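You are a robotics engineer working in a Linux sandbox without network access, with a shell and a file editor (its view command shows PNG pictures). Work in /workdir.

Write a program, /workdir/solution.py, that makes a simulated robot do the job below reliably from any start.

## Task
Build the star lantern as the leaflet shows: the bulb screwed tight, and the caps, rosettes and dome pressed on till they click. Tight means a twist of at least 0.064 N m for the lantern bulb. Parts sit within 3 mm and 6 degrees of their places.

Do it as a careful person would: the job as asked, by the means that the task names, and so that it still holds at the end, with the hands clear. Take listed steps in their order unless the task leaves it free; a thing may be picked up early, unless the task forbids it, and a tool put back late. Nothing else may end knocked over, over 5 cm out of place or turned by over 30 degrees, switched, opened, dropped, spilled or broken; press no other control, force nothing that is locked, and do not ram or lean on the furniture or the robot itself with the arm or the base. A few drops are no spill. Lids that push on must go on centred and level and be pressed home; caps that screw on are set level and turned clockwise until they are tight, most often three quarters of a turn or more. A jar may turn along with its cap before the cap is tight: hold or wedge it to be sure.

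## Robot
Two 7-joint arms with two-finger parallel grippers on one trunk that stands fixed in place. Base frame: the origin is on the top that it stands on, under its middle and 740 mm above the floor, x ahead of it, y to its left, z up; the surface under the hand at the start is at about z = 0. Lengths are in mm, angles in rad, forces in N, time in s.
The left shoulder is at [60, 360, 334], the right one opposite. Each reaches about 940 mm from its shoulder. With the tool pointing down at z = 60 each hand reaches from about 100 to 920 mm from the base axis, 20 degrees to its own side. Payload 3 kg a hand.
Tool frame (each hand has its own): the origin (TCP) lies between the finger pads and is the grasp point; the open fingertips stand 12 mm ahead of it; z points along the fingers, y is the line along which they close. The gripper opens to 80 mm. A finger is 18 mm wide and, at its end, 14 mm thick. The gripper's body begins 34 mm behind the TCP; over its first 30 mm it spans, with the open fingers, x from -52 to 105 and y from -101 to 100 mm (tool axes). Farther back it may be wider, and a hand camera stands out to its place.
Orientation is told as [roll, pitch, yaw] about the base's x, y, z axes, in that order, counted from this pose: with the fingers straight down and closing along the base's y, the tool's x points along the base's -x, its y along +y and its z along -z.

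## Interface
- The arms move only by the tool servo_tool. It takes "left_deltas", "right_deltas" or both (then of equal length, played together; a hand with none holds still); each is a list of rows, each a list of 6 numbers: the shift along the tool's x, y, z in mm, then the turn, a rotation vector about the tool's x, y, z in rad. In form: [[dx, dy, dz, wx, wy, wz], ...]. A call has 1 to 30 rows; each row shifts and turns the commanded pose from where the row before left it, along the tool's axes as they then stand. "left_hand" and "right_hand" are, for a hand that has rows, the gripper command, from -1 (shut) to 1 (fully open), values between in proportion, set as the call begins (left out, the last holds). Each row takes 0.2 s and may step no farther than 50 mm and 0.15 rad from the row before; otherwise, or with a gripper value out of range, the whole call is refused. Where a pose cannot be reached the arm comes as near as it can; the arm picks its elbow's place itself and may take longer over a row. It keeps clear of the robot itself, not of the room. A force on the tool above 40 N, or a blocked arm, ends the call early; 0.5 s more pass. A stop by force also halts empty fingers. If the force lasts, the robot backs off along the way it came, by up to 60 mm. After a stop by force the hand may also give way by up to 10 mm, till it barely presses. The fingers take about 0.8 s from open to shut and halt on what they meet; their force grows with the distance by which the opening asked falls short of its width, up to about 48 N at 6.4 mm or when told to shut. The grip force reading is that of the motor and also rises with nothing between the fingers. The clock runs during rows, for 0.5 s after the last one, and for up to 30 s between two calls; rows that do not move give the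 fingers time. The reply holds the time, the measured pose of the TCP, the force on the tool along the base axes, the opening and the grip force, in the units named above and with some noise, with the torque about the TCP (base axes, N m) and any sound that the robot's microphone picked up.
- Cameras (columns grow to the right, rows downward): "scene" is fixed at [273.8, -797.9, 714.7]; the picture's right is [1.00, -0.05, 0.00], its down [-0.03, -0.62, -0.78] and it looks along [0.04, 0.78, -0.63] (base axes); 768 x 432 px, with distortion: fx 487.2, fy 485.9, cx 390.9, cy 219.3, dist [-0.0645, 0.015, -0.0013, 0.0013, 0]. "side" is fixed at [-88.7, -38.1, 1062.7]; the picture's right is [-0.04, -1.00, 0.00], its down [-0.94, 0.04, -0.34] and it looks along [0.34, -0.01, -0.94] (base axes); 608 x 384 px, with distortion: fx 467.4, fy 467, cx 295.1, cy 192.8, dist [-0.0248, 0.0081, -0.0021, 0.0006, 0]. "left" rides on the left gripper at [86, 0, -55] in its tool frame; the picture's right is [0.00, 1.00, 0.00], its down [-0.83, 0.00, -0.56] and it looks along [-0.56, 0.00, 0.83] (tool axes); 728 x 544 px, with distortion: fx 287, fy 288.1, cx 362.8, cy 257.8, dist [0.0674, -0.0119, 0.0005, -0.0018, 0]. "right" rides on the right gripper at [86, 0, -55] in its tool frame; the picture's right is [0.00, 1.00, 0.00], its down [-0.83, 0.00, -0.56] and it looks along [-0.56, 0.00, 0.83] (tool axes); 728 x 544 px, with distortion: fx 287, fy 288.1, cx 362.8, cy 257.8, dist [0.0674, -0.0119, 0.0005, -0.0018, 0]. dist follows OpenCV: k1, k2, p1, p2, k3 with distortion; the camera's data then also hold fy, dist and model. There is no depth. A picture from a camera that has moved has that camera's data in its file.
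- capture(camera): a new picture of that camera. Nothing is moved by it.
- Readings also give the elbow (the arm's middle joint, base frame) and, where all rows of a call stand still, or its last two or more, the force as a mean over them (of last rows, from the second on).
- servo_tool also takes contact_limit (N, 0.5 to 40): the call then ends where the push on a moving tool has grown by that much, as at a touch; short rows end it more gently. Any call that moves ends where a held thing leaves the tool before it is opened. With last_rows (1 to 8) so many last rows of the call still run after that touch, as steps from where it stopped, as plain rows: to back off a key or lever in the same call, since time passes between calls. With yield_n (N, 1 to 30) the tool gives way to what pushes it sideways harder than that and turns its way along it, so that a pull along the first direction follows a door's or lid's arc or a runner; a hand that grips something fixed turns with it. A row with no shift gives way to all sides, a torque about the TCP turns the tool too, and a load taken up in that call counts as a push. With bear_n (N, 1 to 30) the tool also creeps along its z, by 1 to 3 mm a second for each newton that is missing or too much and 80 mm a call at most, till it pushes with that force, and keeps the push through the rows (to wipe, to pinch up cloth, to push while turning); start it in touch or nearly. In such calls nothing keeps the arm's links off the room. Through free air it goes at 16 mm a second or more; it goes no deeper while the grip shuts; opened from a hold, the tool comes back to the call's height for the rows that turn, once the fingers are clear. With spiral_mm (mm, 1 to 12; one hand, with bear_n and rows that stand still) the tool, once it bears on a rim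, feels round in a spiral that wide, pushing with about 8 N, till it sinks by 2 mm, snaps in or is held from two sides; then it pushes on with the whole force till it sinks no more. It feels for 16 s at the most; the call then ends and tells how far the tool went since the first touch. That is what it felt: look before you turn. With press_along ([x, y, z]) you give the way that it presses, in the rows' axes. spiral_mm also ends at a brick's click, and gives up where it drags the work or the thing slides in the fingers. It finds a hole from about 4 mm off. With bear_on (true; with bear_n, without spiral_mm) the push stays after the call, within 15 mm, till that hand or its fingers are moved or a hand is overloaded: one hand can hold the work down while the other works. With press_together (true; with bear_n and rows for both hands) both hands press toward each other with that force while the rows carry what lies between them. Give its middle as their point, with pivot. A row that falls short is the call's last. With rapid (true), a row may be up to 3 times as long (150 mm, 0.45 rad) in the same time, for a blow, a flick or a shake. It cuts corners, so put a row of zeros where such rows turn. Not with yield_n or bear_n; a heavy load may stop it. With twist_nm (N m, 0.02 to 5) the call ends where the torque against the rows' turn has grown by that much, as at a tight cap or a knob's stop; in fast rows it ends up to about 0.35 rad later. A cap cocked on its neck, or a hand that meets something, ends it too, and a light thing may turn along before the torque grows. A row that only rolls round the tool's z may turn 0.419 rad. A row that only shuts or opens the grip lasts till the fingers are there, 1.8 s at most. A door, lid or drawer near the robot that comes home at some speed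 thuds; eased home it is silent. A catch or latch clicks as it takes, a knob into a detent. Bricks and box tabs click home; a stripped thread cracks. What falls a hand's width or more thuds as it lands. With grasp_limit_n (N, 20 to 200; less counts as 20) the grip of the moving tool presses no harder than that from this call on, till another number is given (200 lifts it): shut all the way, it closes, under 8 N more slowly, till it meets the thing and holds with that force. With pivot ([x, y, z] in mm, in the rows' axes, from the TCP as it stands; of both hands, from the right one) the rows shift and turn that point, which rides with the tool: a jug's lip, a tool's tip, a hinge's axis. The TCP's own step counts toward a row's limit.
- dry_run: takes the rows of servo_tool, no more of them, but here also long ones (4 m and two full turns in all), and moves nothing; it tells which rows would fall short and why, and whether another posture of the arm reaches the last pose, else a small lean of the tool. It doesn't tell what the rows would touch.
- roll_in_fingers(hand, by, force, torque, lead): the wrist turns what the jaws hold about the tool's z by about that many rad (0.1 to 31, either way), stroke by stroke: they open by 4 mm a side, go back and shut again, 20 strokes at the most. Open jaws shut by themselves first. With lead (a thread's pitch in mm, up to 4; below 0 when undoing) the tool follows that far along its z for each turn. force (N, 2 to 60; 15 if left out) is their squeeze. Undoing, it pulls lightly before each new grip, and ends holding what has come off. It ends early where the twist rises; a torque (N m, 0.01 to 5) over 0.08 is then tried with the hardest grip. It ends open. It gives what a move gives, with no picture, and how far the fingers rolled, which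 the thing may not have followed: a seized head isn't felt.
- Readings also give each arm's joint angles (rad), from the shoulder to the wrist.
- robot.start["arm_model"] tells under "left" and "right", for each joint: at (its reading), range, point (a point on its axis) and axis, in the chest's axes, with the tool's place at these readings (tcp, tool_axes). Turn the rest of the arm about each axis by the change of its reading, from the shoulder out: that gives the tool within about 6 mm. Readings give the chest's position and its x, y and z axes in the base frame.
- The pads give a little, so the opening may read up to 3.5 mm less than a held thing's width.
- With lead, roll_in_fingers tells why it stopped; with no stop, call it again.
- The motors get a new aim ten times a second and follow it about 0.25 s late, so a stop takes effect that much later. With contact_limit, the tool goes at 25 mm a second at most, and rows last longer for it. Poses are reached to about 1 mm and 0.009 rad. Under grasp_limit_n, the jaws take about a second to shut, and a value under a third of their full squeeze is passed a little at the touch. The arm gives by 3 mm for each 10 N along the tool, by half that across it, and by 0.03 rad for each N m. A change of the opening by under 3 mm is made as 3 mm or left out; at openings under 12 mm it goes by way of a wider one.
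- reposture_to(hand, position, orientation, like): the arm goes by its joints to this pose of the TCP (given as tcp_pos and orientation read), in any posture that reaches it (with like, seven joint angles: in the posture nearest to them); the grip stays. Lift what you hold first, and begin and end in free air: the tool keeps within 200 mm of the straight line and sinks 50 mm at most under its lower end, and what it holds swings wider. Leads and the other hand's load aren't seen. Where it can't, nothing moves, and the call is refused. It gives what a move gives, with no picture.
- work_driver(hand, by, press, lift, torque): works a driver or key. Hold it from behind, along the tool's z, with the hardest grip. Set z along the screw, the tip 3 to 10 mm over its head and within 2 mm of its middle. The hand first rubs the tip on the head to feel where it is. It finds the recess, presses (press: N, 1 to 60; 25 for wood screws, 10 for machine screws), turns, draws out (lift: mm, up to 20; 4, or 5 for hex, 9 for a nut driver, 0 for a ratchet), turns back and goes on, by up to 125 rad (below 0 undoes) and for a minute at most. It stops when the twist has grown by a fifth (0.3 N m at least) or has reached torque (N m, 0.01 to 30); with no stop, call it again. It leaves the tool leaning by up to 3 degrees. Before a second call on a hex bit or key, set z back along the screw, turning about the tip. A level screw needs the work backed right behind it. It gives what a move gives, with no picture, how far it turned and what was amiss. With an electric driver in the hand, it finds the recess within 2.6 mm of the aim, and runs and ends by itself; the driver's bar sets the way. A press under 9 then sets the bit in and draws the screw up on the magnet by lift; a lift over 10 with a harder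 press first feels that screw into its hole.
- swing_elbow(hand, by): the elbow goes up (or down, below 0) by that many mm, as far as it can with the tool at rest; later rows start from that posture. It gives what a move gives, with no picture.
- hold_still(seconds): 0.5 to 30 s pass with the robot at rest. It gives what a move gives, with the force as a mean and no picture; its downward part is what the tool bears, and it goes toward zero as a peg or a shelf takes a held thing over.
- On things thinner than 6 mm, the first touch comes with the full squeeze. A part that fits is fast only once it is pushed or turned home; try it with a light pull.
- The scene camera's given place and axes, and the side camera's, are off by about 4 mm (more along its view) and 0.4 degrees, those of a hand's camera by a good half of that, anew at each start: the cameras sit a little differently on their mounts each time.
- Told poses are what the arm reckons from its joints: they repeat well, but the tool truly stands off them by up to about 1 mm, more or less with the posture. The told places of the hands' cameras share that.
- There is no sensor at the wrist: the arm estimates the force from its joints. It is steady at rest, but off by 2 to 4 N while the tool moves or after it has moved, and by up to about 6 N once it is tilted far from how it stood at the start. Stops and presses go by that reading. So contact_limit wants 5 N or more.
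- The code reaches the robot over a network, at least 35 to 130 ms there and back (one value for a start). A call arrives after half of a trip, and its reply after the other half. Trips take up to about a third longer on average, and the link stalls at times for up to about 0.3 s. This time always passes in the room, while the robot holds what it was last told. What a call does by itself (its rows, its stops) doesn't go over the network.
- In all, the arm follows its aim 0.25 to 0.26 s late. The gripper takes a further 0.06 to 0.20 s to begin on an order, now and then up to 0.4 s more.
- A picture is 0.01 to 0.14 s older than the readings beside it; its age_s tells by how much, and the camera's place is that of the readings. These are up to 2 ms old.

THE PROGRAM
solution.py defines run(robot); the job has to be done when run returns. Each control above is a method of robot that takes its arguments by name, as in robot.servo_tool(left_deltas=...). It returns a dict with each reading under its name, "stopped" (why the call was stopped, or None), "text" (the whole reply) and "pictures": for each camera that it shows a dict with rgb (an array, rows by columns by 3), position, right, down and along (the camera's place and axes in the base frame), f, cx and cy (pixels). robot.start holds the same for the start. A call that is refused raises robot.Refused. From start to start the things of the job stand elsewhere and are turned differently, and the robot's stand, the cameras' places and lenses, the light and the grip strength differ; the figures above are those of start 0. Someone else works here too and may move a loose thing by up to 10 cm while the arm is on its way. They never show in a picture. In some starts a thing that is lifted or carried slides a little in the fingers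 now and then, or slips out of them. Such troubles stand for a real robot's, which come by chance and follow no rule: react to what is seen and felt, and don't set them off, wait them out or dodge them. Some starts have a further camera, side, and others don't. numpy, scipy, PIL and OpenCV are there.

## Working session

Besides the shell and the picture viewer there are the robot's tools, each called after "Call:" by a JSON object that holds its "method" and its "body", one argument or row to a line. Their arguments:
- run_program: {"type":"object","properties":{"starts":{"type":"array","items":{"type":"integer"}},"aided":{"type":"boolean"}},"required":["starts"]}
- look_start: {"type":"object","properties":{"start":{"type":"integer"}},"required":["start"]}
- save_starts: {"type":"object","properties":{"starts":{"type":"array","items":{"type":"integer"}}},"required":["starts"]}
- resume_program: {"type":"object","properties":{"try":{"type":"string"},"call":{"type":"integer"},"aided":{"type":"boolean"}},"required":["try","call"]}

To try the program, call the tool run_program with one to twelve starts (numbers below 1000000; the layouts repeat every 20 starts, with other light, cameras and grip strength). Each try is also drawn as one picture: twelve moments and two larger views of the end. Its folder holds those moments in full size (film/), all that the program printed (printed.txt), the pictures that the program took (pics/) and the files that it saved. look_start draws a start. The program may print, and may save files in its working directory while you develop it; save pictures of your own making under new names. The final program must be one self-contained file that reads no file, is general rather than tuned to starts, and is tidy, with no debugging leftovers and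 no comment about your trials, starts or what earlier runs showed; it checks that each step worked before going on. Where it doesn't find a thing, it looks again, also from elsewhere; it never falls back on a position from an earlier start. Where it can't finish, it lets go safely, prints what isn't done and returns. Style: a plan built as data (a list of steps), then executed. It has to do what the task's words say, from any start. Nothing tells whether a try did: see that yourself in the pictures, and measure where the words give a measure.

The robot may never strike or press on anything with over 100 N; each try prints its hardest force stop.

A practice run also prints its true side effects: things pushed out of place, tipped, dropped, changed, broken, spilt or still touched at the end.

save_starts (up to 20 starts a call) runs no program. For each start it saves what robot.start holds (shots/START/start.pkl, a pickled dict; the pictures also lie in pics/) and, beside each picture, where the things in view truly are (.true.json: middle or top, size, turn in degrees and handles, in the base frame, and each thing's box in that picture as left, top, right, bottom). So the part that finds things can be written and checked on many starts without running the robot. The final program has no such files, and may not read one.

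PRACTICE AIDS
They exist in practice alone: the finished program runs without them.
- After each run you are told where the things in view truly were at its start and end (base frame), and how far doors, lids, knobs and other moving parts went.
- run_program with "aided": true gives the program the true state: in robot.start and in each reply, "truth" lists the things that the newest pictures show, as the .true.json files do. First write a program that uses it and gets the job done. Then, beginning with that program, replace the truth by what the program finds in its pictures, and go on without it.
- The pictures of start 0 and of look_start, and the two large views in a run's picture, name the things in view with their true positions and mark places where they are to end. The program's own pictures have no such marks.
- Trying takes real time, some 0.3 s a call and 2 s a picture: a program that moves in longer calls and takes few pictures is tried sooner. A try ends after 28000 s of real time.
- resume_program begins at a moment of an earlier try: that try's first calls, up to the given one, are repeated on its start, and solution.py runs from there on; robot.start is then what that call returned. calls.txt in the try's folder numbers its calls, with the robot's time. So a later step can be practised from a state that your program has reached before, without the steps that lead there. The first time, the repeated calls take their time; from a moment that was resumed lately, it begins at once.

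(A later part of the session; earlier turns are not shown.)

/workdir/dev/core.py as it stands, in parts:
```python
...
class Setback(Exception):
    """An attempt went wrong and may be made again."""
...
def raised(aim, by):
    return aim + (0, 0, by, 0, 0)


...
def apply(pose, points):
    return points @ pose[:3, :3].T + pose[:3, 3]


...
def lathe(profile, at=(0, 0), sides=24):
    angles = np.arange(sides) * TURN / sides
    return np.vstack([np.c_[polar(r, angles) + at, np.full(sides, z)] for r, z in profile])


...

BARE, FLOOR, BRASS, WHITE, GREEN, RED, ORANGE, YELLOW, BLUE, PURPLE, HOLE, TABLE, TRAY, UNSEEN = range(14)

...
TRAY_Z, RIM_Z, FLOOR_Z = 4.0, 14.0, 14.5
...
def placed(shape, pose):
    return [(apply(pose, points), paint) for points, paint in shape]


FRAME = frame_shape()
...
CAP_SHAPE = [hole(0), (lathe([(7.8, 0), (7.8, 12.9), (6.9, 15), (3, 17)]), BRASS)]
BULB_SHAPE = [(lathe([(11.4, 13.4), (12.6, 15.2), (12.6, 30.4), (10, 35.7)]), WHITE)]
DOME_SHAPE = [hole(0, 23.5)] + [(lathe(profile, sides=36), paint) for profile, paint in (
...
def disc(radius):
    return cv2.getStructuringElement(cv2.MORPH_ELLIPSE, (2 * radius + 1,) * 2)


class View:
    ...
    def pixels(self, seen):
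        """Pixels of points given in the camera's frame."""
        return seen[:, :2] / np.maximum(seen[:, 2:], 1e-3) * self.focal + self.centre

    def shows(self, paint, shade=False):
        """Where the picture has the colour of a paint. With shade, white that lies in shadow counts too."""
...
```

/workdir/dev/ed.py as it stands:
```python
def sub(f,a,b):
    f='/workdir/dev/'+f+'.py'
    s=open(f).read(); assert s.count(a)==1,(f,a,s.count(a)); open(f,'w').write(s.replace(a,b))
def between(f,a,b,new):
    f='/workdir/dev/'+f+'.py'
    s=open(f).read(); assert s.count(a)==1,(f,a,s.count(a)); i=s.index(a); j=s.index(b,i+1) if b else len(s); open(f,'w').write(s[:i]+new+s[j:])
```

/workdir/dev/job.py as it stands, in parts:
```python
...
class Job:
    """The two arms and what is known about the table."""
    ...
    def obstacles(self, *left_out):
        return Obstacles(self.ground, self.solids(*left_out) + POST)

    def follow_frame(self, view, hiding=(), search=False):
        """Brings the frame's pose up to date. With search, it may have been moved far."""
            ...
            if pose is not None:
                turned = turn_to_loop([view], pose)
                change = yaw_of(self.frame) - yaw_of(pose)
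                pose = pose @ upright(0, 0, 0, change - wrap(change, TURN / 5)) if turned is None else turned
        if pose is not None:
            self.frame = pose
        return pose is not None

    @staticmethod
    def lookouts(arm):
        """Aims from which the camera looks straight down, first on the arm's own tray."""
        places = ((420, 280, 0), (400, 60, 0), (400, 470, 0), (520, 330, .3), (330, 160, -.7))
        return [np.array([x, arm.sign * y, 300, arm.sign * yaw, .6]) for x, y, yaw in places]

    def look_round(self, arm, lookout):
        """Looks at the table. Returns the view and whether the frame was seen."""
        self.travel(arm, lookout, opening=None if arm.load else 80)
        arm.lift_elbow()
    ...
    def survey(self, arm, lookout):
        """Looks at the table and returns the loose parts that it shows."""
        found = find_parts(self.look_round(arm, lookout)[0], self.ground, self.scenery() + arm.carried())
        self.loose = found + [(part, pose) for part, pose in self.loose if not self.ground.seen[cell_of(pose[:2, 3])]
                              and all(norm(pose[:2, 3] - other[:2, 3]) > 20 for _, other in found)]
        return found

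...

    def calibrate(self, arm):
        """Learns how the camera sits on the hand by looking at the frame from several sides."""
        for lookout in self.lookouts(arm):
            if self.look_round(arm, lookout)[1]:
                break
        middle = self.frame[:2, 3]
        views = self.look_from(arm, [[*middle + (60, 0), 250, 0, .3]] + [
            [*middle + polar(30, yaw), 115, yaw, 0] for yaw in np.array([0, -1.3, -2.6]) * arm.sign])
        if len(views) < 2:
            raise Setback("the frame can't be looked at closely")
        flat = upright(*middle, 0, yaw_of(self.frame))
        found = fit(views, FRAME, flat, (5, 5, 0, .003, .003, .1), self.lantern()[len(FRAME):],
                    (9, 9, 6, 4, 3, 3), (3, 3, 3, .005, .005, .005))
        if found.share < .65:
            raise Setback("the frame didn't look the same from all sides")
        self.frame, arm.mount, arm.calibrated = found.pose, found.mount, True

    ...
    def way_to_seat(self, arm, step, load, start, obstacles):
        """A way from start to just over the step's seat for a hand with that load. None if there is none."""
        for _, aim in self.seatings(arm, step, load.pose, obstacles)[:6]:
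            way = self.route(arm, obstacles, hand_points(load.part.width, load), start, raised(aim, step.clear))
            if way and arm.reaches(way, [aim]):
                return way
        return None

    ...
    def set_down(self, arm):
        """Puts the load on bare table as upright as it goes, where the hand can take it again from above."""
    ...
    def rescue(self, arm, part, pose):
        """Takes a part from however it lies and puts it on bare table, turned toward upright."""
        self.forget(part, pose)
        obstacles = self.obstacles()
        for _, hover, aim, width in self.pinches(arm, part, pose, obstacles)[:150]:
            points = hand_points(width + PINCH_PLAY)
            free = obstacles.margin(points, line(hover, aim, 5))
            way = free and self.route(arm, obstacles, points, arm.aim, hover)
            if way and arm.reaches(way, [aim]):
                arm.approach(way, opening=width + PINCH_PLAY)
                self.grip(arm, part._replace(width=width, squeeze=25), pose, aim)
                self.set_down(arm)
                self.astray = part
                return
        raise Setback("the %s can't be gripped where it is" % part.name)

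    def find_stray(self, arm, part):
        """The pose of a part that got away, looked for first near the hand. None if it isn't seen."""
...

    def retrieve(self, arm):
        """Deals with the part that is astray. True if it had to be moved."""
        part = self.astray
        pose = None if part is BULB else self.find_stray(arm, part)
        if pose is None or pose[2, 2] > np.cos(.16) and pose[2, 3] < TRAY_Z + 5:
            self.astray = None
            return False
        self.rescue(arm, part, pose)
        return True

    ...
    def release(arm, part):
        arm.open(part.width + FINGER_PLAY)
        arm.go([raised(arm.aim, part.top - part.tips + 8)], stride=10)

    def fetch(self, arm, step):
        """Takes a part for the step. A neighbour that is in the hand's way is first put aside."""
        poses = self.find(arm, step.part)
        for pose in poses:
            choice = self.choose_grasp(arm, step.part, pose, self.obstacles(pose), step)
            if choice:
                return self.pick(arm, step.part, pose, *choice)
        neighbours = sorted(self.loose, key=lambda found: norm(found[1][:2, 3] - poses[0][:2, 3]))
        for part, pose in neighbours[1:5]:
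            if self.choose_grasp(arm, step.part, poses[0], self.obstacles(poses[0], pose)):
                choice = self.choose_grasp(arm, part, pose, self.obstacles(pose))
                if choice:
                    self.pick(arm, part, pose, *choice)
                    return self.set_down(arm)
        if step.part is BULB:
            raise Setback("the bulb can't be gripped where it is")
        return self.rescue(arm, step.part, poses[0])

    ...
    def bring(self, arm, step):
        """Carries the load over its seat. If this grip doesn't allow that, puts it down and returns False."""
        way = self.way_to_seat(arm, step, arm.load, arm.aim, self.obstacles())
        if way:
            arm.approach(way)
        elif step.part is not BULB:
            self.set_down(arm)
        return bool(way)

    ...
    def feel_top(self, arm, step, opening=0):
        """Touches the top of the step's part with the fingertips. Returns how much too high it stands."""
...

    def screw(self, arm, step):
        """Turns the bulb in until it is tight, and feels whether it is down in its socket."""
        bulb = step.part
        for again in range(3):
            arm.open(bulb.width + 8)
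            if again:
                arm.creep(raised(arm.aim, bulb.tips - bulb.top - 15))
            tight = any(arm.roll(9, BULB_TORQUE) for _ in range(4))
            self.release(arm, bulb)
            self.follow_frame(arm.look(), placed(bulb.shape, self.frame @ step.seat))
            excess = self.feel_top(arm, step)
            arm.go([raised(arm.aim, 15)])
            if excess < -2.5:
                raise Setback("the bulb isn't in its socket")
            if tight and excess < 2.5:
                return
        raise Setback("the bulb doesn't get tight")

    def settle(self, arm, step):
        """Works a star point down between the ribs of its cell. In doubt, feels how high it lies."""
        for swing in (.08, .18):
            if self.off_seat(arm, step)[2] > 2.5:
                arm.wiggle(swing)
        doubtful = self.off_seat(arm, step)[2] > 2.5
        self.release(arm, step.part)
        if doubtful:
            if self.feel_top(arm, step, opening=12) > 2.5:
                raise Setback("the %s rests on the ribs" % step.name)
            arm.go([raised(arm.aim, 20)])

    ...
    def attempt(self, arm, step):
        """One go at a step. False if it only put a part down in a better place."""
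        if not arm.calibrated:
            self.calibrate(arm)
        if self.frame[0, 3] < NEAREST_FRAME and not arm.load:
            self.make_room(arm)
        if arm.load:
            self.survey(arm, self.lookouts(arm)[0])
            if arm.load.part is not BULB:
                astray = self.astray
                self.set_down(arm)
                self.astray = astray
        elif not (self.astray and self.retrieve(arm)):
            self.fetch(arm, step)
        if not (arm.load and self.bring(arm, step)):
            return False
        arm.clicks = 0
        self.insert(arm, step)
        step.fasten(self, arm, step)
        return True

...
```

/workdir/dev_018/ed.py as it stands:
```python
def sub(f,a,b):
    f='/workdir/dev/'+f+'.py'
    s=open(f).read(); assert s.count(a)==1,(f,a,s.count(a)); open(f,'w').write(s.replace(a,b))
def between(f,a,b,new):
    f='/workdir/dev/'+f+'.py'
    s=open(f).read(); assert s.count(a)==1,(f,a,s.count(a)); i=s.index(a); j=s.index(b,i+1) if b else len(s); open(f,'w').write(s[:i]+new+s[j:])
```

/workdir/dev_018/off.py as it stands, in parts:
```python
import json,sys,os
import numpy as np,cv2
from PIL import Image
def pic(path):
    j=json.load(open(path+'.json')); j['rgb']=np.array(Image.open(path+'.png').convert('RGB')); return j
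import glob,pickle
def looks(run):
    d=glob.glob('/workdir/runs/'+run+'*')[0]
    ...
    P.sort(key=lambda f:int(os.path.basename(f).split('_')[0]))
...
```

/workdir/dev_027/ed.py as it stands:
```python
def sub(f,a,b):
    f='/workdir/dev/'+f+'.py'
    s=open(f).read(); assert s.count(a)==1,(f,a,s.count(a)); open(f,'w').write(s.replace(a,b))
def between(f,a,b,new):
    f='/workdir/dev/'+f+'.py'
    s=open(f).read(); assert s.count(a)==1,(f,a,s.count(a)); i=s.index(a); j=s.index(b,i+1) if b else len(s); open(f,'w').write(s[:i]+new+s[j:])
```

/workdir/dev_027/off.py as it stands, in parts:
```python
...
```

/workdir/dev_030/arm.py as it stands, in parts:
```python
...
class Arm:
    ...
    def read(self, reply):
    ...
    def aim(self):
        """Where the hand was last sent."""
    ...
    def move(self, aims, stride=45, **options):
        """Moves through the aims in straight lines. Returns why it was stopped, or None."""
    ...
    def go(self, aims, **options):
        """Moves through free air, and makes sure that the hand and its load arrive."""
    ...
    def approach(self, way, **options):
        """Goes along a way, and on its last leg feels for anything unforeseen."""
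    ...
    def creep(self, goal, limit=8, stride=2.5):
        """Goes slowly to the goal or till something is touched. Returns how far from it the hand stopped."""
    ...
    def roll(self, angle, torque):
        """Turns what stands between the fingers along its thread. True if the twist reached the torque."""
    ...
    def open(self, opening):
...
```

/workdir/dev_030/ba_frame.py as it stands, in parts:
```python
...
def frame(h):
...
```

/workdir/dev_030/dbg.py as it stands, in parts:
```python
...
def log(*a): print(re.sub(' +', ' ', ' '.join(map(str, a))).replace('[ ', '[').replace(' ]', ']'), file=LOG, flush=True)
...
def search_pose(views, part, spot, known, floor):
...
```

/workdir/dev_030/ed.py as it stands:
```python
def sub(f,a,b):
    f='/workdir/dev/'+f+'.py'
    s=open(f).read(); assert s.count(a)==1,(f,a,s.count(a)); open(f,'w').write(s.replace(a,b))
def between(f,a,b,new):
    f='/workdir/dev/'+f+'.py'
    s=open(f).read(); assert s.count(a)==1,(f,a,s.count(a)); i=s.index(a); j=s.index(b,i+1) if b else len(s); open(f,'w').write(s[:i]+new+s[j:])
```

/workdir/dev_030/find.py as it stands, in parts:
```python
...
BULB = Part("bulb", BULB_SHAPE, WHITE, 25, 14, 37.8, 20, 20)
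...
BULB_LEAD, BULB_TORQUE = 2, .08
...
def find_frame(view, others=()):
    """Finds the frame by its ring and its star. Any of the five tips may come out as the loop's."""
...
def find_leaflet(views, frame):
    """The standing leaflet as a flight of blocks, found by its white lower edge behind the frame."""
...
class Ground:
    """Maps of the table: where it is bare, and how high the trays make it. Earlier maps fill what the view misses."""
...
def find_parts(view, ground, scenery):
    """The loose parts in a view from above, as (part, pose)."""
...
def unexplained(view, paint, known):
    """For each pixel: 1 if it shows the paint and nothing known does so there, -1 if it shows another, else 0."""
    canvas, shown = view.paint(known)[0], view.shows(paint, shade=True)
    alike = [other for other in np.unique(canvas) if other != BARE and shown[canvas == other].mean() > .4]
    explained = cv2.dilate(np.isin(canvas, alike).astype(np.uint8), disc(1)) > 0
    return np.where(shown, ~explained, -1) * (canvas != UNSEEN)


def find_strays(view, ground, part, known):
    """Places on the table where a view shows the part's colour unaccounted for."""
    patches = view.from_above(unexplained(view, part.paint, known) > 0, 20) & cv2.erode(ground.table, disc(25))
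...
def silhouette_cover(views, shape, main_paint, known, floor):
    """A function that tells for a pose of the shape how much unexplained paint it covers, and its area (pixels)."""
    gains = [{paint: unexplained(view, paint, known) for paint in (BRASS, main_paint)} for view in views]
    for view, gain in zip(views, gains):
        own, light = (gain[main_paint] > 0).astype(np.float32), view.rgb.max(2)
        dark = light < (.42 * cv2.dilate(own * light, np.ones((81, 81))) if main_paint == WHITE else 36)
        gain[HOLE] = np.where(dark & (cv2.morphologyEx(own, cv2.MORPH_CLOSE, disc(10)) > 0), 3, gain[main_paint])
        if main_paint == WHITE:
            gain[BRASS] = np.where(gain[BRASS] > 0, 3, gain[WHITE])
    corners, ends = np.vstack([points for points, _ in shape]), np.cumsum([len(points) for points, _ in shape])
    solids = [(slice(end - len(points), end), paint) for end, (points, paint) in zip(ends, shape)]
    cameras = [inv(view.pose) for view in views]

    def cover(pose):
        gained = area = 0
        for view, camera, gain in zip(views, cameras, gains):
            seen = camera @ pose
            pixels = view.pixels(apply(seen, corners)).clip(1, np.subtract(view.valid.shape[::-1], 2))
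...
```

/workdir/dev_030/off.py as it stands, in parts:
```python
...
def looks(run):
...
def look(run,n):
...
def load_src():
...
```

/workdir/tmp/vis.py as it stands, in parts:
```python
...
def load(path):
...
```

View /workdir/tmp/v.png

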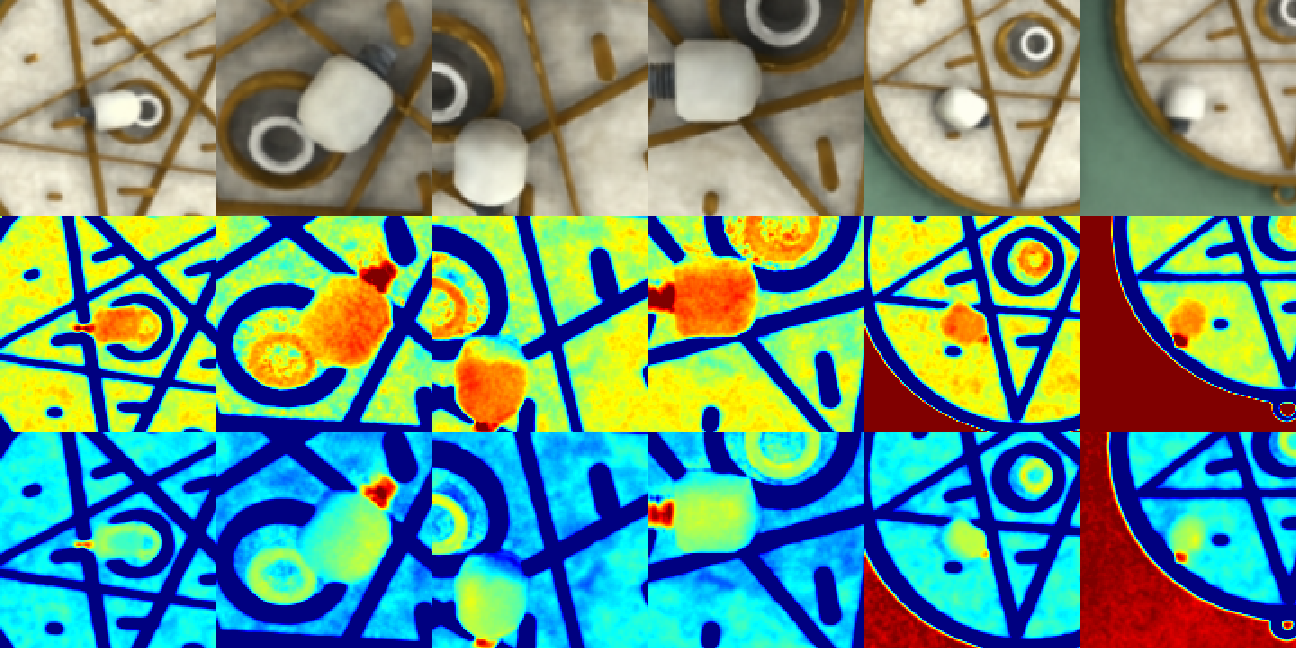

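```bash
cd /workdir; python3 - <<'P'
exec(open('/workdir/dev/ed.py').read())
sub('core','BARE, FLOOR, BRASS, WHITE, GREEN, RED, ORANGE, YELLOW, BLUE, PURPLE, HOLE, TABLE, TRAY, UNSEEN = range(14)',
 'BARE, FLOOR, BRASS, WHITE, GREEN, RED, ORANGE, YELLOW, BLUE, PURPLE, HOLE, STEEL, TABLE, TRAY, UNSEEN = range(15)')
sub('core','BULB_SHAPE = [(lathe([(11.4, 13.4), (12.6, 15.2), (12.6, 30.4), (10, 35.7)]), WHITE)]',
'''BULB_SHAPE = [(lathe([(6.2, 2), (6.2, 13.4)]), STEEL),
              (lathe([(11.4, 13.4), (12.6, 15.2), (12.6, 30.4), (10, 35.7), (4, 37.6)]), WHITE)]''')
sub('find','''    explained = cv2.dilate(np.isin(canvas, alike).astype(np.uint8), disc(1)) > 0
''','''    explained = cv2.dilate(np.isin(canvas, alike).astype(np.uint8), disc(1)) > 0
    if paint == WHITE and FLOOR in alike:
        red, green, _ = cv2.split(cv2.GaussianBlur(view.rgb + 1, (0, 0), 1.2))
        whiter = green / red > np.median((green / red)[shown & (canvas == FLOOR)]) + .017
        explained &= ~whiter | (red > 240) | (canvas == WHITE)
''')
sub('find','''            gain[BRASS] = np.where(gain[BRASS] > 0, 3, gain[WHITE])
''','''            grey = cv2.morphologyEx(view.shows(TRAY).astype(np.uint8), cv2.MORPH_TOPHAT, disc(14))
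            gain[BRASS], gain[STEEL] = np.where(gain[BRASS] > 0, 3, gain[WHITE]), grey - own
''')
P
cat > tmp/t44.py <<'P'
exec(open('/workdir/dev/off.py').read()); exec(load_src())
import time
rows=[]
for d in sys.argv[1:]:
  for f in sorted(glob.glob(f'runs/{d}/search_*')):
    m=pickle.load(open(f,'rb'))
    if m.get('part','bulb')!='bulb': continue
    V=[look(d,n)[0] for n in m['views']]; t=time.time()
    known=[(p,c+(c>=11)*d.startswith('032')) for p,c in m['known']]
    pose=search_pose(V,BULB,m['spot'],known,m['floor'].astype(np.float32)); row=[]
    print(d,f[-7:-4],None if pose is None else (pose[:3,3].round(1),pose[:3,2].round(2)),round(time.time()-t))
    for v in (V*3)[:3]:
        im=cv2.resize(v.rgb.astype(np.uint8)[...,::-1],None,fx=2,fy=2,interpolation=cv2.INTER_CUBIC)
        if pose is not None:
            for pts,_ in placed(BULB.shape,pose): cv2.polylines(im,[cv2.convexHull((v.pixels(apply(inv(v.pose),pts))*2+.5).astype(np.int32))],True,(0,0,255),1)
        x,y=(2*v.pixels(apply(inv(v.pose),np.array([[*m['spot'],20]])))[0]).astype(int).clip(90,990); row.append(im[y-90:y+90,x-90:x+90])
    rows.append(np.hstack(row))
if len(rows)%2: rows.append(rows[0]*0)
cv2.imwrite('tmp/v.png',np.vstack([np.hstack(rows[k:k+2]) for k in range(0,len(rows),2)]))
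P
python3 tmp/t44.py 032_start{1,2,6,7}
cat > tmp/t45.py <<'P'
exec(open('/workdir/dev/off.py').read()); exec(load_src())
for s in (1,2,3,5,6,7):
    d=f'032_start{s}'; L=sorted(looks(d)); V={n:look(d,n) for n in L}
    n=[n for n in L if V[n][1]['pose'][2,3]>290 and V[n][1]['side']=='right'][-1]; v=V[n][0]
    fr=find_frame(v); sc=placed(FRAME,fr)+find_leaflet([v],fr); g=Ground(v,sc)
    print(s,n,np.round(find_strays(v,g,BULB,sc)).tolist(),[(p.name,T[:2,3].round()) for p,T in find_parts(v,g,sc) if p is BULB])
P
python3 tmp/t45.py
```

```text
032_start1 055 (array([ 359.5, -241. ,   22.1]), array([0.74, 0.65, 0.18])) 7
032_start2 054 (array([334.3, -13.4,  17.7]), array([-0.08,  0.78,  0.62])) 7
032_start6 054 (array([ 397.9, -216.2,   17.5]), array([-0.95, -0.3 , -0.02])) 7
032_start7 055 (array([353.8, -40. ,  30.2]), array([-0.72,  0.68,  0.13])) 7
1 46 [[378.0, -222.0]] [('bulb', array([ 378., -225.]))]
2 45 [[329.0, 13.0]] []
3 46 [[350.0, -60.0]] []
5 45 [[369.0, -82.0]] []
6 45 [[374.0, -224.0]] [('bulb', array([ 374., -227.]))]
7 46 [[336.0, -1.0], [335.0, -16.0]] []
```

View /workdir/tmp/v.png

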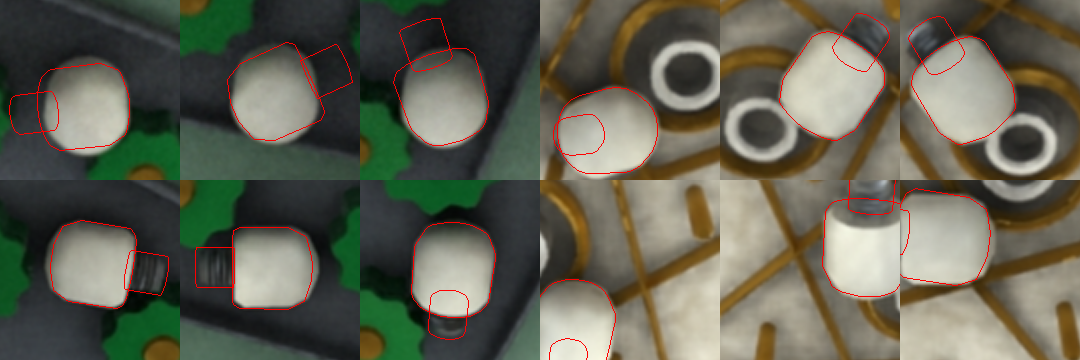

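```bash
cd /workdir; python3 - <<'P'
exec(open('/workdir/dev/ed.py').read())
sub('find','''            grey = cv2.morphologyEx(view.shows(TRAY).astype(np.uint8), cv2.MORPH_TOPHAT, disc(14))
            gain[BRASS], gain[STEEL] = np.where(gain[BRASS] > 0, 3, gain[WHITE]), grey - own
''','''            grey = view.shows(TRAY).astype(np.float32)
            gain[STEEL] = grey * (cv2.blur(grey, (101, 101)) < .2) - own
            gain[BRASS] = np.where(gain[BRASS] > 0, 3, gain[WHITE])
''')
P
python3 tmp/t44.py 032_start{1,2,6,7}
```

```text
032_start1 055 (array([ 377.8, -223.3,    3.4]), array([ 0.  , -0.04,  1.  ])) 7
032_start2 054 (array([334.3, -13.4,  17.7]), array([-0.08,  0.78,  0.62])) 7
032_start6 054 (array([ 397.7, -216.7,   15.4]), array([-0.96, -0.28,  0.07])) 7
032_start7 055 (array([353.8, -40. ,  30.2]), array([-0.72,  0.68,  0.13])) 8
```

```bash
cd /workdir; python3 - <<'P'
exec(open('/workdir/dev/ed.py').read())
sub('core','lathe([(6.2, 2), (6.2, 13.4)])','lathe([(6.2, 1), (6.2, 13.4)])')
between('job','    def retrieve(self, arm):','    @staticmethod\n    def release','''    def retrieve(self, arm, step):
        """Deals with the part that is astray. True if it is the bulb and stands in its socket."""
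        part = self.astray
        pose = self.find_stray(arm, part)
        if pose is None or pose[2, 2] > np.cos(.16) and pose[2, 3] < TRAY_Z + 5:
            self.astray = None
        elif part is BULB and pose[2, 2] > np.cos(.3) and norm(apply(pose, BULB_MIDDLE)[:2] - self.frame[:2, 3]) < 6:
            return True
        else:
            self.rescue(arm, part, pose)
        return False

'''.replace('(self, arm, step)','(self, arm)').replace('apply(pose, BULB_MIDDLE)[:2]','(pose @ (0, 0, 20, 1))[:2]'))
sub('job','''        if step.part is BULB:
            raise Setback("the bulb can't be gripped where it is")
''','')
sub('job','''        elif step.part is not BULB:
            self.set_down(arm)
        return bool(way)''','''        else:
            self.set_down(arm)
        return bool(way)''')
between('job','    def screw(self, arm, step):','    def settle(self','''    def screw(self, arm, step):
        """Turns the bulb in until it is tight, and feels whether it is down in its socket."""
        bulb, tight = step.part, False
        for _ in range(4):
            if arm.load:
                arm.open(bulb.width + 8)
            else:
                excess = self.feel_top(arm, step)
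                arm.go([raised(arm.aim, 15)])
                if excess < -2.5:
                    raise Setback("the bulb isn't in its socket")
                if tight and excess < 2.5:
                    return
                arm.open(bulb.width + 8)
                arm.creep(raised(arm.aim, bulb.tips - bulb.top - 15))
            tight = any(arm.roll(9, BULB_TORQUE) for _ in range(4))
            self.release(arm, bulb)
            self.follow_frame(arm.look(), placed(bulb.shape, self.frame @ step.seat))
        raise Setback("the bulb doesn't get tight")

''')
between('job','''        if arm.load:
            self.survey(arm, self.lookouts(arm)[0])''','''        arm.clicks = 0
        self.insert''','''        if arm.load:
            astray = self.astray
            self.survey(arm, self.lookouts(arm)[0])
            self.set_down(arm)
            self.astray = astray
        elif self.astray and self.retrieve(arm):
            self.screw(arm, step)
            return True
        elif not self.astray:
            self.fetch(arm, step)
        if not (arm.load and self.bring(arm, step)):
            return False
''')
P
cat > dev/x12.py <<'P'


import os
S = int(os.getcwd().split('start')[-1]); rng = np.random.default_rng(S)
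_bring, DROPS = Job.bring, [1]
def bring(self, arm, step):
    if not DROPS: return _bring(self, arm, step)
    DROPS.pop()
    way = self.way_to_seat(arm, step, arm.load, arm.aim, self.obstacles()); part = arm.load.part
    if S % 4 == 0:
        if S % 8: arm.approach(way)
        arm.open(part.width + 12)
    else:
        j = int(rng.integers(1, len(way) - 1))
        arm.go(way[:j]); arm.load = None
        arm.move(way[j:min(j + 2, len(way) - 1)] or [arm.aim], opening=part.width + 12)
    log('DROP', arm.aim)
    raise Setback('test drop at %s' % arm.aim[:3].round())
Job.bring = bring
_make_plan = make_plan
make_plan = lambda: _make_plan()[:1]
P
./mk.sh dev/x12.py; awk 'length>120' dev/{core,find,arm,job}.py; sed -n '/def attempt/,/def carry_out/p' dev/job.py
```

```text
1590 solution.py
    def attempt(self, arm, step):
        """One go at a step. False if it only put a part down in a better place."""
        if not arm.calibrated:
            self.calibrate(arm)
        if self.frame[0, 3] < NEAREST_FRAME and not arm.load:
            self.make_room(arm)
        if arm.load:
            astray = self.astray
            self.survey(arm, self.lookouts(arm)[0])
            self.set_down(arm)
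            self.astray = astray
        elif self.astray and self.retrieve(arm):
            self.screw(arm, step)
            return True
        elif not self.astray:
            self.fetch(arm, step)
        if not (arm.load and self.bring(arm, step)):
            return False
        arm.clicks = 0
        self.insert(arm, step)
        step.fasten(self, arm, step)
        return True

    def carry_out(self, step):
```

Call:
{"method": "run_program", "body": {
  "starts": [2,3,4,5,6,7,8,12]
}}

```text
start 2: the program ran to its end; ended at 791 s after 367 calls; force stops 0; side effects: none; picture: runs/033_start2/film.png
truly, at the start (base frame, mm): lantern frame middle [341.0, 32.0, 22.0], turned -99.0 degrees; red star point middle [389.0, 271.0, 14.0], turned -82.0 degrees; yellow star point middle [219.0, 388.0, 14.0], turned -100.0 degrees; blue star point middle [392.0, 376.0, 14.0], turned -87.0 degrees; orange star point middle [225.0, 278.0, 14.0], turned -78.0 degrees; purple star point middle [305.0, 385.0, 14.0], turned -97.0 degrees; brass cap middle [253.0, -185.0, 13.0], turned -86.0 degrees; brass cap middle [205.0, -223.0, 13.0], turned -86.0 degrees; brass cap middle [255.0, -260.0, 13.0], turned -86.0 degrees; brass cap middle [210.0, -303.0, 13.0], turned -86.0 degrees; brass cap middle [262.0, -335.0, 13.0], turned -86.0 degrees; green rosette middle [388.0, -180.0, 14.0], turned -86.0 degrees; green rosette middle [394.0, -249.0, 14.0], turned -69.0 degrees; green rosette middle [318.0, -186.0, 14.0], turned -52.0 degrees; green rosette middle [320.0, -256.0, 14.0], turned -35.0 degrees; green rosette middle [327.0, -326.0, 14.0], turned -18.0 degrees
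truly, at the end (base frame, mm): lantern frame middle [341.0, 32.0, 22.0], turned -99.0 degrees; red star point middle [389.0, 271.0, 14.0], turned -82.0 degrees; yellow star point middle [219.0, 388.0, 14.0], turned -100.0 degrees; blue star point middle [392.0, 376.0, 14.0], turned -87.0 degrees; orange star point middle [225.0, 278.0, 14.0], turned -78.0 degrees; purple star point middle [305.0, 385.0, 14.0], turned -97.0 degrees; brass cap middle [253.0, -185.0, 13.0], turned -86.0 degrees; brass cap middle [205.0, -223.0, 13.0], turned -86.0 degrees; brass cap middle [255.0, -260.0, 13.0], turned -86.0 degrees; brass cap middle [210.0, -303.0, 13.0], turned -86.0 degrees; brass cap middle [262.0, -335.0, 13.0], turned -86.0 degrees; green rosette middle [388.0, -180.0, 14.0], turned -86.0 degrees; green rosette middle [394.0, -249.0, 14.0], turned -69.0 degrees; green rosette middle [318.0, -186.0, 14.0], turned -52.0 degrees; green rosette middle [320.0, -256.0, 14.0], turned -35.0 degrees; green rosette middle [327.0, -326.0, 14.0], turned -18.0 degrees
bulb: test drop at [332.  35.  88.]
Not done: bulb

start 3: the program ran to its end; ended at 735 s after 376 calls; force stops 0; side effects: none; picture: runs/033_start3/film.png
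truly, at the start (base frame, mm): lantern frame middle [311.0, -2.0, 22.0], turned -95.0 degrees; red star point middle [382.0, 236.0, 14.0], turned -89.0 degrees; yellow star point middle [226.0, 371.0, 14.0], turned -107.0 degrees; blue star point middle [397.0, 340.0, 14.0], turned -94.0 degrees; orange star point middle [220.0, 261.0, 14.0], turned -85.0 degrees; purple star point middle [311.0, 358.0, 14.0], turned -104.0 degrees; brass cap middle [241.0, -252.0, 13.0], turned -74.0 degrees; brass cap middle [202.0, -299.0, 13.0], turned -74.0 degrees; brass cap middle [258.0, -325.0, 13.0], turned -74.0 degrees; brass cap middle [223.0, -376.0, 13.0], turned -74.0 degrees; brass cap middle [281.0, -397.0, 13.0], turned -74.0 degrees; green rosette middle [371.0, -219.0, 14.0], turned -74.0 degrees; green rosette middle [392.0, -286.0, 14.0], turned -57.0 degrees; green rosette middle [305.0, -240.0, 14.0], turned -40.0 degrees; green rosette middle [321.0, -308.0, 14.0], turned -23.0 degrees; green rosette middle [342.0, -375.0, 14.0], turned -6.0 degrees
truly, at the end (base frame, mm): lantern frame middle [311.0, -2.0, 22.0], turned -95.0 degrees; red star point middle [382.0, 236.0, 14.0], turned -89.0 degrees; yellow star point middle [226.0, 371.0, 14.0], turned -107.0 degrees; blue star point middle [397.0, 340.0, 14.0], turned -94.0 degrees; orange star point middle [220.0, 261.0, 14.0], turned -85.0 degrees; purple star point middle [311.0, 358.0, 14.0], turned -104.0 degrees; brass cap middle [241.0, -252.0, 13.0], turned -74.0 degrees; brass cap middle [202.0, -299.0, 13.0], turned -74.0 degrees; brass cap middle [258.0, -325.0, 13.0], turned -74.0 degrees; brass cap middle [223.0, -376.0, 13.0], turned -74.0 degrees; brass cap middle [281.0, -397.0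, 13.0], turned -74.0 degrees; green rosette middle [371.0, -219.0, 14.0], turned -74.0 degrees; green rosette middle [392.0, -286.0, 14.0], turned -57.0 degrees; green rosette middle [305.0, -240.0, 14.0], turned -40.0 degrees; green rosette middle [321.0, -308.0, 14.0], turned -23.0 degrees; green rosette middle [342.0, -375.0, 14.0], turned -6.0 degrees
bulb: test drop at [301.  -0.  88.]
bulb: the fingers met something beside the bulb
bulb: the bulb can't be gripped where it is
bulb: the bulb can't be gripped where it is
bulb: the bulb can't be gripped where it is
bulb: the bulb can't be gripped where it is
bulb: the bulb can't be gripped where it is
bulb: the bulb can't be gripped where it is
bulb: the bulb can't be gripped where it is
bulb: the bulb can't be gripped where it is
bulb: the bulb can't be gripped where it is
bulb: the bulb can't be gripped where it is
bulb: the bulb can't be gripped where it is
bulb: the bulb can't be gripped where it is
Not done: bulb

start 4: the program ran to its end; ended at 812 s after 389 calls; force stops 0; side effects: none; picture: runs/033_start4/film.png
truly, at the start (base frame, mm): lantern frame middle [293.0, -8.0, 22.0], turned -175.0 degrees; red star point middle [404.0, 254.0, 14.0], turned -84.0 degrees; yellow star point middle [238.0, 376.0, 14.0], turned -102.0 degrees; blue star point middle [411.0, 359.0, 14.0], turned -89.0 degrees; orange star point middle [241.0, 266.0, 14.0], turned -80.0 degrees; purple star point middle [324.0, 370.0, 14.0], turned -99.0 degrees; brass cap middle [285.0, -235.0, 13.0], turned -90.0 degrees; brass cap middle [235.0, -270.0, 13.0], turned -90.0 degrees; brass cap middle [282.0, -310.0, 13.0], turned -90.0 degrees; brass cap middle [235.0, -350.0, 13.0], turned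 -90.0 degrees; brass cap middle [285.0, -385.0, 13.0], turned -90.0 degrees; green rosette middle [420.0, -238.0, 14.0], turned -90.0 degrees; green rosette middle [422.0, -308.0, 14.0], turned -73.0 degrees; green rosette middle [350.0, -240.0, 14.0], turned -56.0 degrees; green rosette middle [348.0, -310.0, 14.0], turned -39.0 degrees; green rosette middle [350.0, -380.0, 14.0], turned -22.0 degrees
truly, at the end (base frame, mm): lantern frame middle [293.0, -8.0, 22.0], turned -175.0 degrees; red star point middle [404.0, 254.0, 14.0], turned -84.0 degrees; yellow star point middle [238.0, 376.0, 14.0], turned -102.0 degrees; blue star point middle [411.0, 359.0, 14.0], turned -89.0 degrees; orange star point middle [241.0, 266.0, 14.0], turned -80.0 degrees; purple star point middle [324.0, 370.0, 14.0], turned -99.0 degrees; brass cap middle [285.0, -235.0, 13.0], turned -90.0 degrees; brass cap middle [235.0, -270.0, 13.0], turned -90.0 degrees; brass cap middle [282.0, -310.0, 13.0], turned -90.0 degrees; brass cap middle [235.0, -350.0, 13.0], turned -90.0 degrees; brass cap middle [285.0, -385.0, 13.0], turned -90.0 degrees; green rosette middle [420.0, -238.0, 14.0], turned -90.0 degrees; green rosette middle [422.0, -308.0, 14.0], turned -73.0 degrees; green rosette middle [350.0, -240.0, 14.0], turned -56.0 degrees; green rosette middle [348.0, -310.0, 14.0], turned -39.0 degrees; green rosette middle [350.0, -380.0, 14.0], turned -22.0 degrees
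bulb: test drop at [291.   1.  77.]
Not done: bulb

start 5: the program ran to its end; ended at 731 s after 357 calls; force stops 0; side effects: none; picture: runs/033_start5/film.png
truly, at the start (base frame, mm): lantern frame middle [310.0, -4.0, 22.0], turned -89.0 degrees; red star point middle [384.0, 241.0, 14.0], turned -93.0 degrees; yellow star point middle [239.0, 388.0, 14.0], turned -111.0 degrees; blue star point middle [407.0, 344.0, 14.0], turned -98.0 degrees; orange star point middle [224.0, 278.0, 14.0], turned -89.0 degrees; purple star point middle [322.0, 368.0, 14.0], turned -108.0 degrees; brass cap middle [256.0, -208.0, 13.0], turned -89.0 degrees; brass cap middle [206.0, -244.0, 13.0], turned -89.0 degrees; brass cap middle [254.0, -283.0, 13.0], turned -89.0 degrees; brass cap middle [208.0, -324.0, 13.0], turned -89.0 degrees; brass cap middle [259.0, -358.0, 13.0], turned -89.0 degrees; green rosette middle [391.0, -209.0, 14.0], turned -89.0 degrees; green rosette middle [394.0, -279.0, 14.0], turned -72.0 degrees; green rosette middle [321.0, -212.0, 14.0], turned -55.0 degrees; green rosette middle [320.0, -282.0, 14.0], turned -38.0 degrees; green rosette middle [323.0, -352.0, 14.0], turned -21.0 degrees
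truly, at the end (base frame, mm): lantern frame middle [310.0, -4.0, 22.0], turned -89.0 degrees; red star point middle [384.0, 241.0, 14.0], turned -93.0 degrees; yellow star point middle [239.0, 388.0, 14.0], turned -111.0 degrees; blue star point middle [407.0, 344.0, 14.0], turned -98.0 degrees; orange star point middle [224.0, 278.0, 14.0], turned -89.0 degrees; purple star point middle [322.0, 368.0, 14.0], turned -108.0 degrees; brass cap middle [256.0, -208.0, 13.0], turned -89.0 degrees; brass cap middle [206.0, -244.0, 13.0], turned -89.0 degrees; brass cap middle [254.0, -283.0, 13.0], turned -89.0 degrees; brass cap middle [208.0, -324.0, 13.0], turned -89.0 degrees; brass cap middle [259.0, -358.0, 13.0], turned -89.0 degrees; green rosette middle [391.0, -209.0, 14.0], turned -89.0 degrees; green rosette middle [394.0, -279.0, 14.0], turned -72.0 degrees; green rosette middle [321.0, -212.0, 14.0], turned -55.0 degrees; green rosette middle [320.0, -282.0, 14.0], turned -38.0 degrees; green rosette middle [323.0, -352.0, 14.0], turned -21.0 degrees
bulb: test drop at [310. -42.  88.]
bulb: the fingers met something beside the bulb
bulb: the right hand didn't get where it was sent
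bulb: the right hand didn't get where it was sent
Not done: bulb

start 6: the program ran to its end; ended at 765 s after 367 calls; force stops 0; side effects: none; picture: runs/033_start6/film.png
truly, at the start (base frame, mm): lantern frame middle [307.0, -35.0, 22.0], turned -85.0 degrees; red star point middle [395.0, 244.0, 14.0], turned -86.0 degrees; yellow star point middle [232.0, 371.0, 14.0], turned -104.0 degrees; blue star point middle [404.0, 349.0, 14.0], turned -91.0 degrees; orange star point middle [231.0, 261.0, 14.0], turned -82.0 degrees; purple star point middle [317.0, 362.0, 14.0], turned -101.0 degrees; brass cap middle [275.0, -239.0, 13.0], turned -90.0 degrees; brass cap middle [225.0, -274.0, 13.0], turned -90.0 degrees; brass cap middle [273.0, -314.0, 13.0], turned -90.0 degrees; brass cap middle [226.0, -354.0, 13.0], turned -90.0 degrees; brass cap middle [276.0, -389.0, 13.0], turned -90.0 degrees; green rosette middle [410.0, -241.0, 14.0], turned -90.0 degrees; green rosette middle [413.0, -311.0, 14.0], turned -73.0 degrees; green rosette middle [340.0, -243.0, 14.0], turned -56.0 degrees; green rosette middle [339.0, -313.0, 14.0], turned -39.0 degrees; green rosette middle [341.0, -383.0, 14.0], turned -22.0 degrees
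truly, at the end (base frame, mm): lantern frame middle [307.0, -35.0, 22.0], turned -85.0 degrees; red star point middle [395.0, 244.0, 14.0], turned -86.0 degrees; yellow star point middle [232.0, 371.0, 14.0], turned -104.0 degrees; blue star point middle [404.0, 349.0, 14.0], turned -91.0 degrees; orange star point middle [231.0, 261.0, 14.0], turned -82.0 degrees; purple star point middle [317.0, 362.0, 14.0], turned -101.0 degrees; brass cap middle [275.0, -239.0, 13.0], turned -90.0 degrees; brass cap middle [225.0, -274.0, 13.0], turned -90.0 degrees; brass cap middle [273.0, -314.0, 13.0], turned -90.0 degrees; brass cap middle [226.0, -354.0, 13.0], turned -90.0 degrees; brass cap middle [276.0, -389.0, 13.0], turned -90.0 degrees; green rosette middle [414.0, -242.0, 14.0], turned -92.0 degrees; green rosette middle [413.0, -311.0, 14.0], turned -73.0 degrees; green rosette middle [340.0, -243.0, 14.0], turned -56.0 degrees; green rosette middle [339.0, -313.0, 14.0], turned -39.0 degrees; green rosette middle [341.0, -383.0, 14.0], turned -22.0 degrees
bulb: test drop at [ 344. -173.   88.]
Not done: bulb

start 7: the program ran to its end; ended at 782 s after 360 calls; force stops 0; side effects: none; picture: runs/033_start7/film.png
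truly, at the start (base frame, mm): lantern frame middle [316.0, -27.0, 22.0], turned -92.0 degrees; red star point middle [412.0, 254.0, 14.0], turned -78.0 degrees; yellow star point middle [233.0, 357.0, 14.0], turned -96.0 degrees; blue star point middle [407.0, 358.0, 14.0], turned -83.0 degrees; orange star point middle [248.0, 248.0, 14.0], turned -74.0 degrees; purple star point middle [319.0, 360.0, 14.0], turned -93.0 degrees; brass cap middle [274.0, -224.0, 13.0], turned -92.0 degrees; brass cap middle [223.0, -257.0, 13.0], turned -92.0 degrees; brass cap middle [268.0, -299.0, 13.0], turned -92.0 degrees; brass cap middle [220.0, -337.0, 13.0], turned -92.0 degrees; brass cap middle [268.0, -374.0, 13.0], turned -92.0 degrees; green rosette middle [409.0, -232.0, 14.0], turned -92.0 degrees; green rosette middle [408.0, -302.0, 14.0], turned -75.0 degrees; green rosette middle [339.0, -232.0, 14.0], turned -58.0 degrees; green rosette middle [334.0, -302.0, 14.0], turned -41.0 degrees; green rosette middle [334.0, -372.0, 14.0], turned -24.0 degrees
truly, at the end (base frame, mm): lantern frame middle [316.0, -27.0, 22.0], turned -92.0 degrees; red star point middle [412.0, 254.0, 14.0], turned -78.0 degrees; yellow star point middle [233.0, 357.0, 14.0], turned -96.0 degrees; blue star point middle [407.0, 358.0, 14.0], turned -83.0 degrees; orange star point middle [248.0, 248.0, 14.0], turned -74.0 degrees; purple star point middle [319.0, 360.0, 14.0], turned -93.0 degrees; brass cap middle [274.0, -224.0, 13.0], turned -92.0 degrees; brass cap middle [223.0, -257.0, 13.0], turned -92.0 degrees; brass cap middle [268.0, -299.0, 13.0], turned -92.0 degrees; brass cap middle [220.0, -337.0, 13.0], turned -92.0 degrees; brass cap middle [268.0, -374.0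, 13.0], turned -92.0 degrees; green rosette middle [409.0, -232.0, 14.0], turned -92.0 degrees; green rosette middle [408.0, -302.0, 14.0], turned -75.0 degrees; green rosette middle [339.0, -232.0, 14.0], turned -58.0 degrees; green rosette middle [334.0, -302.0, 14.0], turned -41.0 degrees; green rosette middle [334.0, -372.0, 14.0], turned -24.0 degrees
bulb: test drop at [305. -26.  88.]
Not done: bulb

start 8: the program ran to its end; ended at 240 s after 89 calls; force stops 0; side effects: none; picture: runs/033_start8/film.png
truly, at the start (base frame, mm): lantern frame middle [278.0, 141.0, 22.0], turned -97.0 degrees; red star point middle [383.0, 377.0, 14.0], turned -81.0 degrees; yellow star point middle [211.0, 490.0, 14.0], turned -99.0 degrees; blue star point middle [384.0, 482.0, 14.0], turned -86.0 degrees; orange star point middle [219.0, 380.0, 14.0], turned -77.0 degrees; purple star point middle [297.0, 488.0, 14.0], turned -96.0 degrees; brass cap middle [202.0, -89.0, 13.0], turned -83.0 degrees; brass cap middle [157.0, -129.0, 13.0], turned -83.0 degrees; brass cap middle [208.0, -163.0, 13.0], turned -83.0 degrees; brass cap middle [166.0, -209.0, 13.0], turned -83.0 degrees; brass cap middle [220.0, -238.0, 13.0], turned -83.0 degrees; green rosette middle [337.0, -76.0, 14.0], turned -83.0 degrees; green rosette middle [347.0, -145.0, 14.0], turned -66.0 degrees; green rosette middle [267.0, -86.0, 14.0], turned -49.0 degrees; green rosette middle [274.0, -156.0, 14.0], turned -32.0 degrees; green rosette middle [284.0, -225.0, 14.0], turned -15.0 degrees
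truly, at the end (base frame, mm): lantern frame middle [279.0, 140.0, 22.0], turned -97.0 degrees; red star point middle [383.0, 377.0, 14.0], turned -81.0 degrees; yellow star point middle [211.0, 490.0, 14.0], turned -99.0 degrees; blue star point middle [384.0, 482.0, 14.0], turned -86.0 degrees; orange star point middle [219.0, 380.0, 14.0], turned -77.0 degrees; purple star point middle [297.0, 488.0, 14.0], turned -96.0 degrees; brass cap middle [202.0, -89.0, 13.0], turned -83.0 degrees; brass cap middle [157.0, -129.0, 13.0], turned -83.0 degrees; brass cap middle [208.0, -163.0, 13.0], turned -83.0 degrees; brass cap middle [166.0, -209.0, 13.0], turned -83.0 degrees; brass cap middle [220.0, -238.0, 13.0], turned -83.0 degrees; green rosette middle [337.0, -76.0, 14.0], turned -83.0 degrees; green rosette middle [347.0, -145.0, 14.0], turned -66.0 degrees; green rosette middle [267.0, -86.0, 14.0], turned -49.0 degrees; green rosette middle [274.0, -156.0, 14.0], turned -32.0 degrees; green rosette middle [284.0, -225.0, 14.0], turned -15.0 degrees
bulb: test drop at [ 353. -212.   60.]
The lantern is built.

start 12: the program ran to its end; ended at 766 s after 365 calls; force stops 0; side effects: none; picture: runs/033_start12/film.png
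truly, at the start (base frame, mm): lantern frame middle [326.0, -13.0, 22.0], turned -99.0 degrees; red star point middle [414.0, 252.0, 14.0], turned -78.0 degrees; yellow star point middle [236.0, 356.0, 14.0], turned -96.0 degrees; blue star point middle [409.0, 357.0, 14.0], turned -83.0 degrees; orange star point middle [250.0, 247.0, 14.0], turned -74.0 degrees; purple star point middle [321.0, 359.0, 14.0], turned -93.0 degrees; brass cap middle [275.0, -231.0, 13.0], turned -92.0 degrees; brass cap middle [225.0, -264.0, 13.0], turned -92.0 degrees; brass cap middle [270.0, -306.0, 13.0], turned -92.0 degrees; brass cap middle [222.0, -344.0, 13.0], turned -92.0 degrees; brass cap middle [271.0, -381.0, 13.0], turned -92.0 degrees; green rosette middle [410.0, -237.0, 14.0], turned -92.0 degrees; green rosette middle [410.0, -307.0, 14.0], turned -75.0 degrees; green rosette middle [340.0, -237.0, 14.0], turned -58.0 degrees; green rosette middle [336.0, -307.0, 14.0], turned -41.0 degrees; green rosette middle [336.0, -377.0, 14.0], turned -24.0 degrees
truly, at the end (base frame, mm): lantern frame middle [326.0, -13.0, 22.0], turned -98.0 degrees; red star point middle [414.0, 252.0, 14.0], turned -78.0 degrees; yellow star point middle [236.0, 356.0, 14.0], turned -96.0 degrees; blue star point middle [409.0, 357.0, 14.0], turned -83.0 degrees; orange star point middle [250.0, 247.0, 14.0], turned -74.0 degrees; purple star point middle [321.0, 359.0, 14.0], turned -93.0 degrees; brass cap middle [275.0, -231.0, 13.0], turned -92.0 degrees; brass cap middle [225.0, -264.0, 13.0], turned -92.0 degrees; brass cap middle [270.0, -306.0, 13.0], turned -92.0 degrees; brass cap middle [222.0, -344.0, 13.0], turned -92.0 degrees; brass cap middle [271.0, -381.0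, 13.0], turned -92.0 degrees; green rosette middle [410.0, -237.0, 14.0], turned -92.0 degrees; green rosette middle [410.0, -307.0, 14.0], turned -75.0 degrees; green rosette middle [340.0, -237.0, 14.0], turned -58.0 degrees; green rosette middle [336.0, -307.0, 14.0], turned -41.0 degrees; green rosette middle [336.0, -377.0, 14.0], turned -24.0 degrees
bulb: test drop at [316. -11.  77.]
Not done: bulb
```

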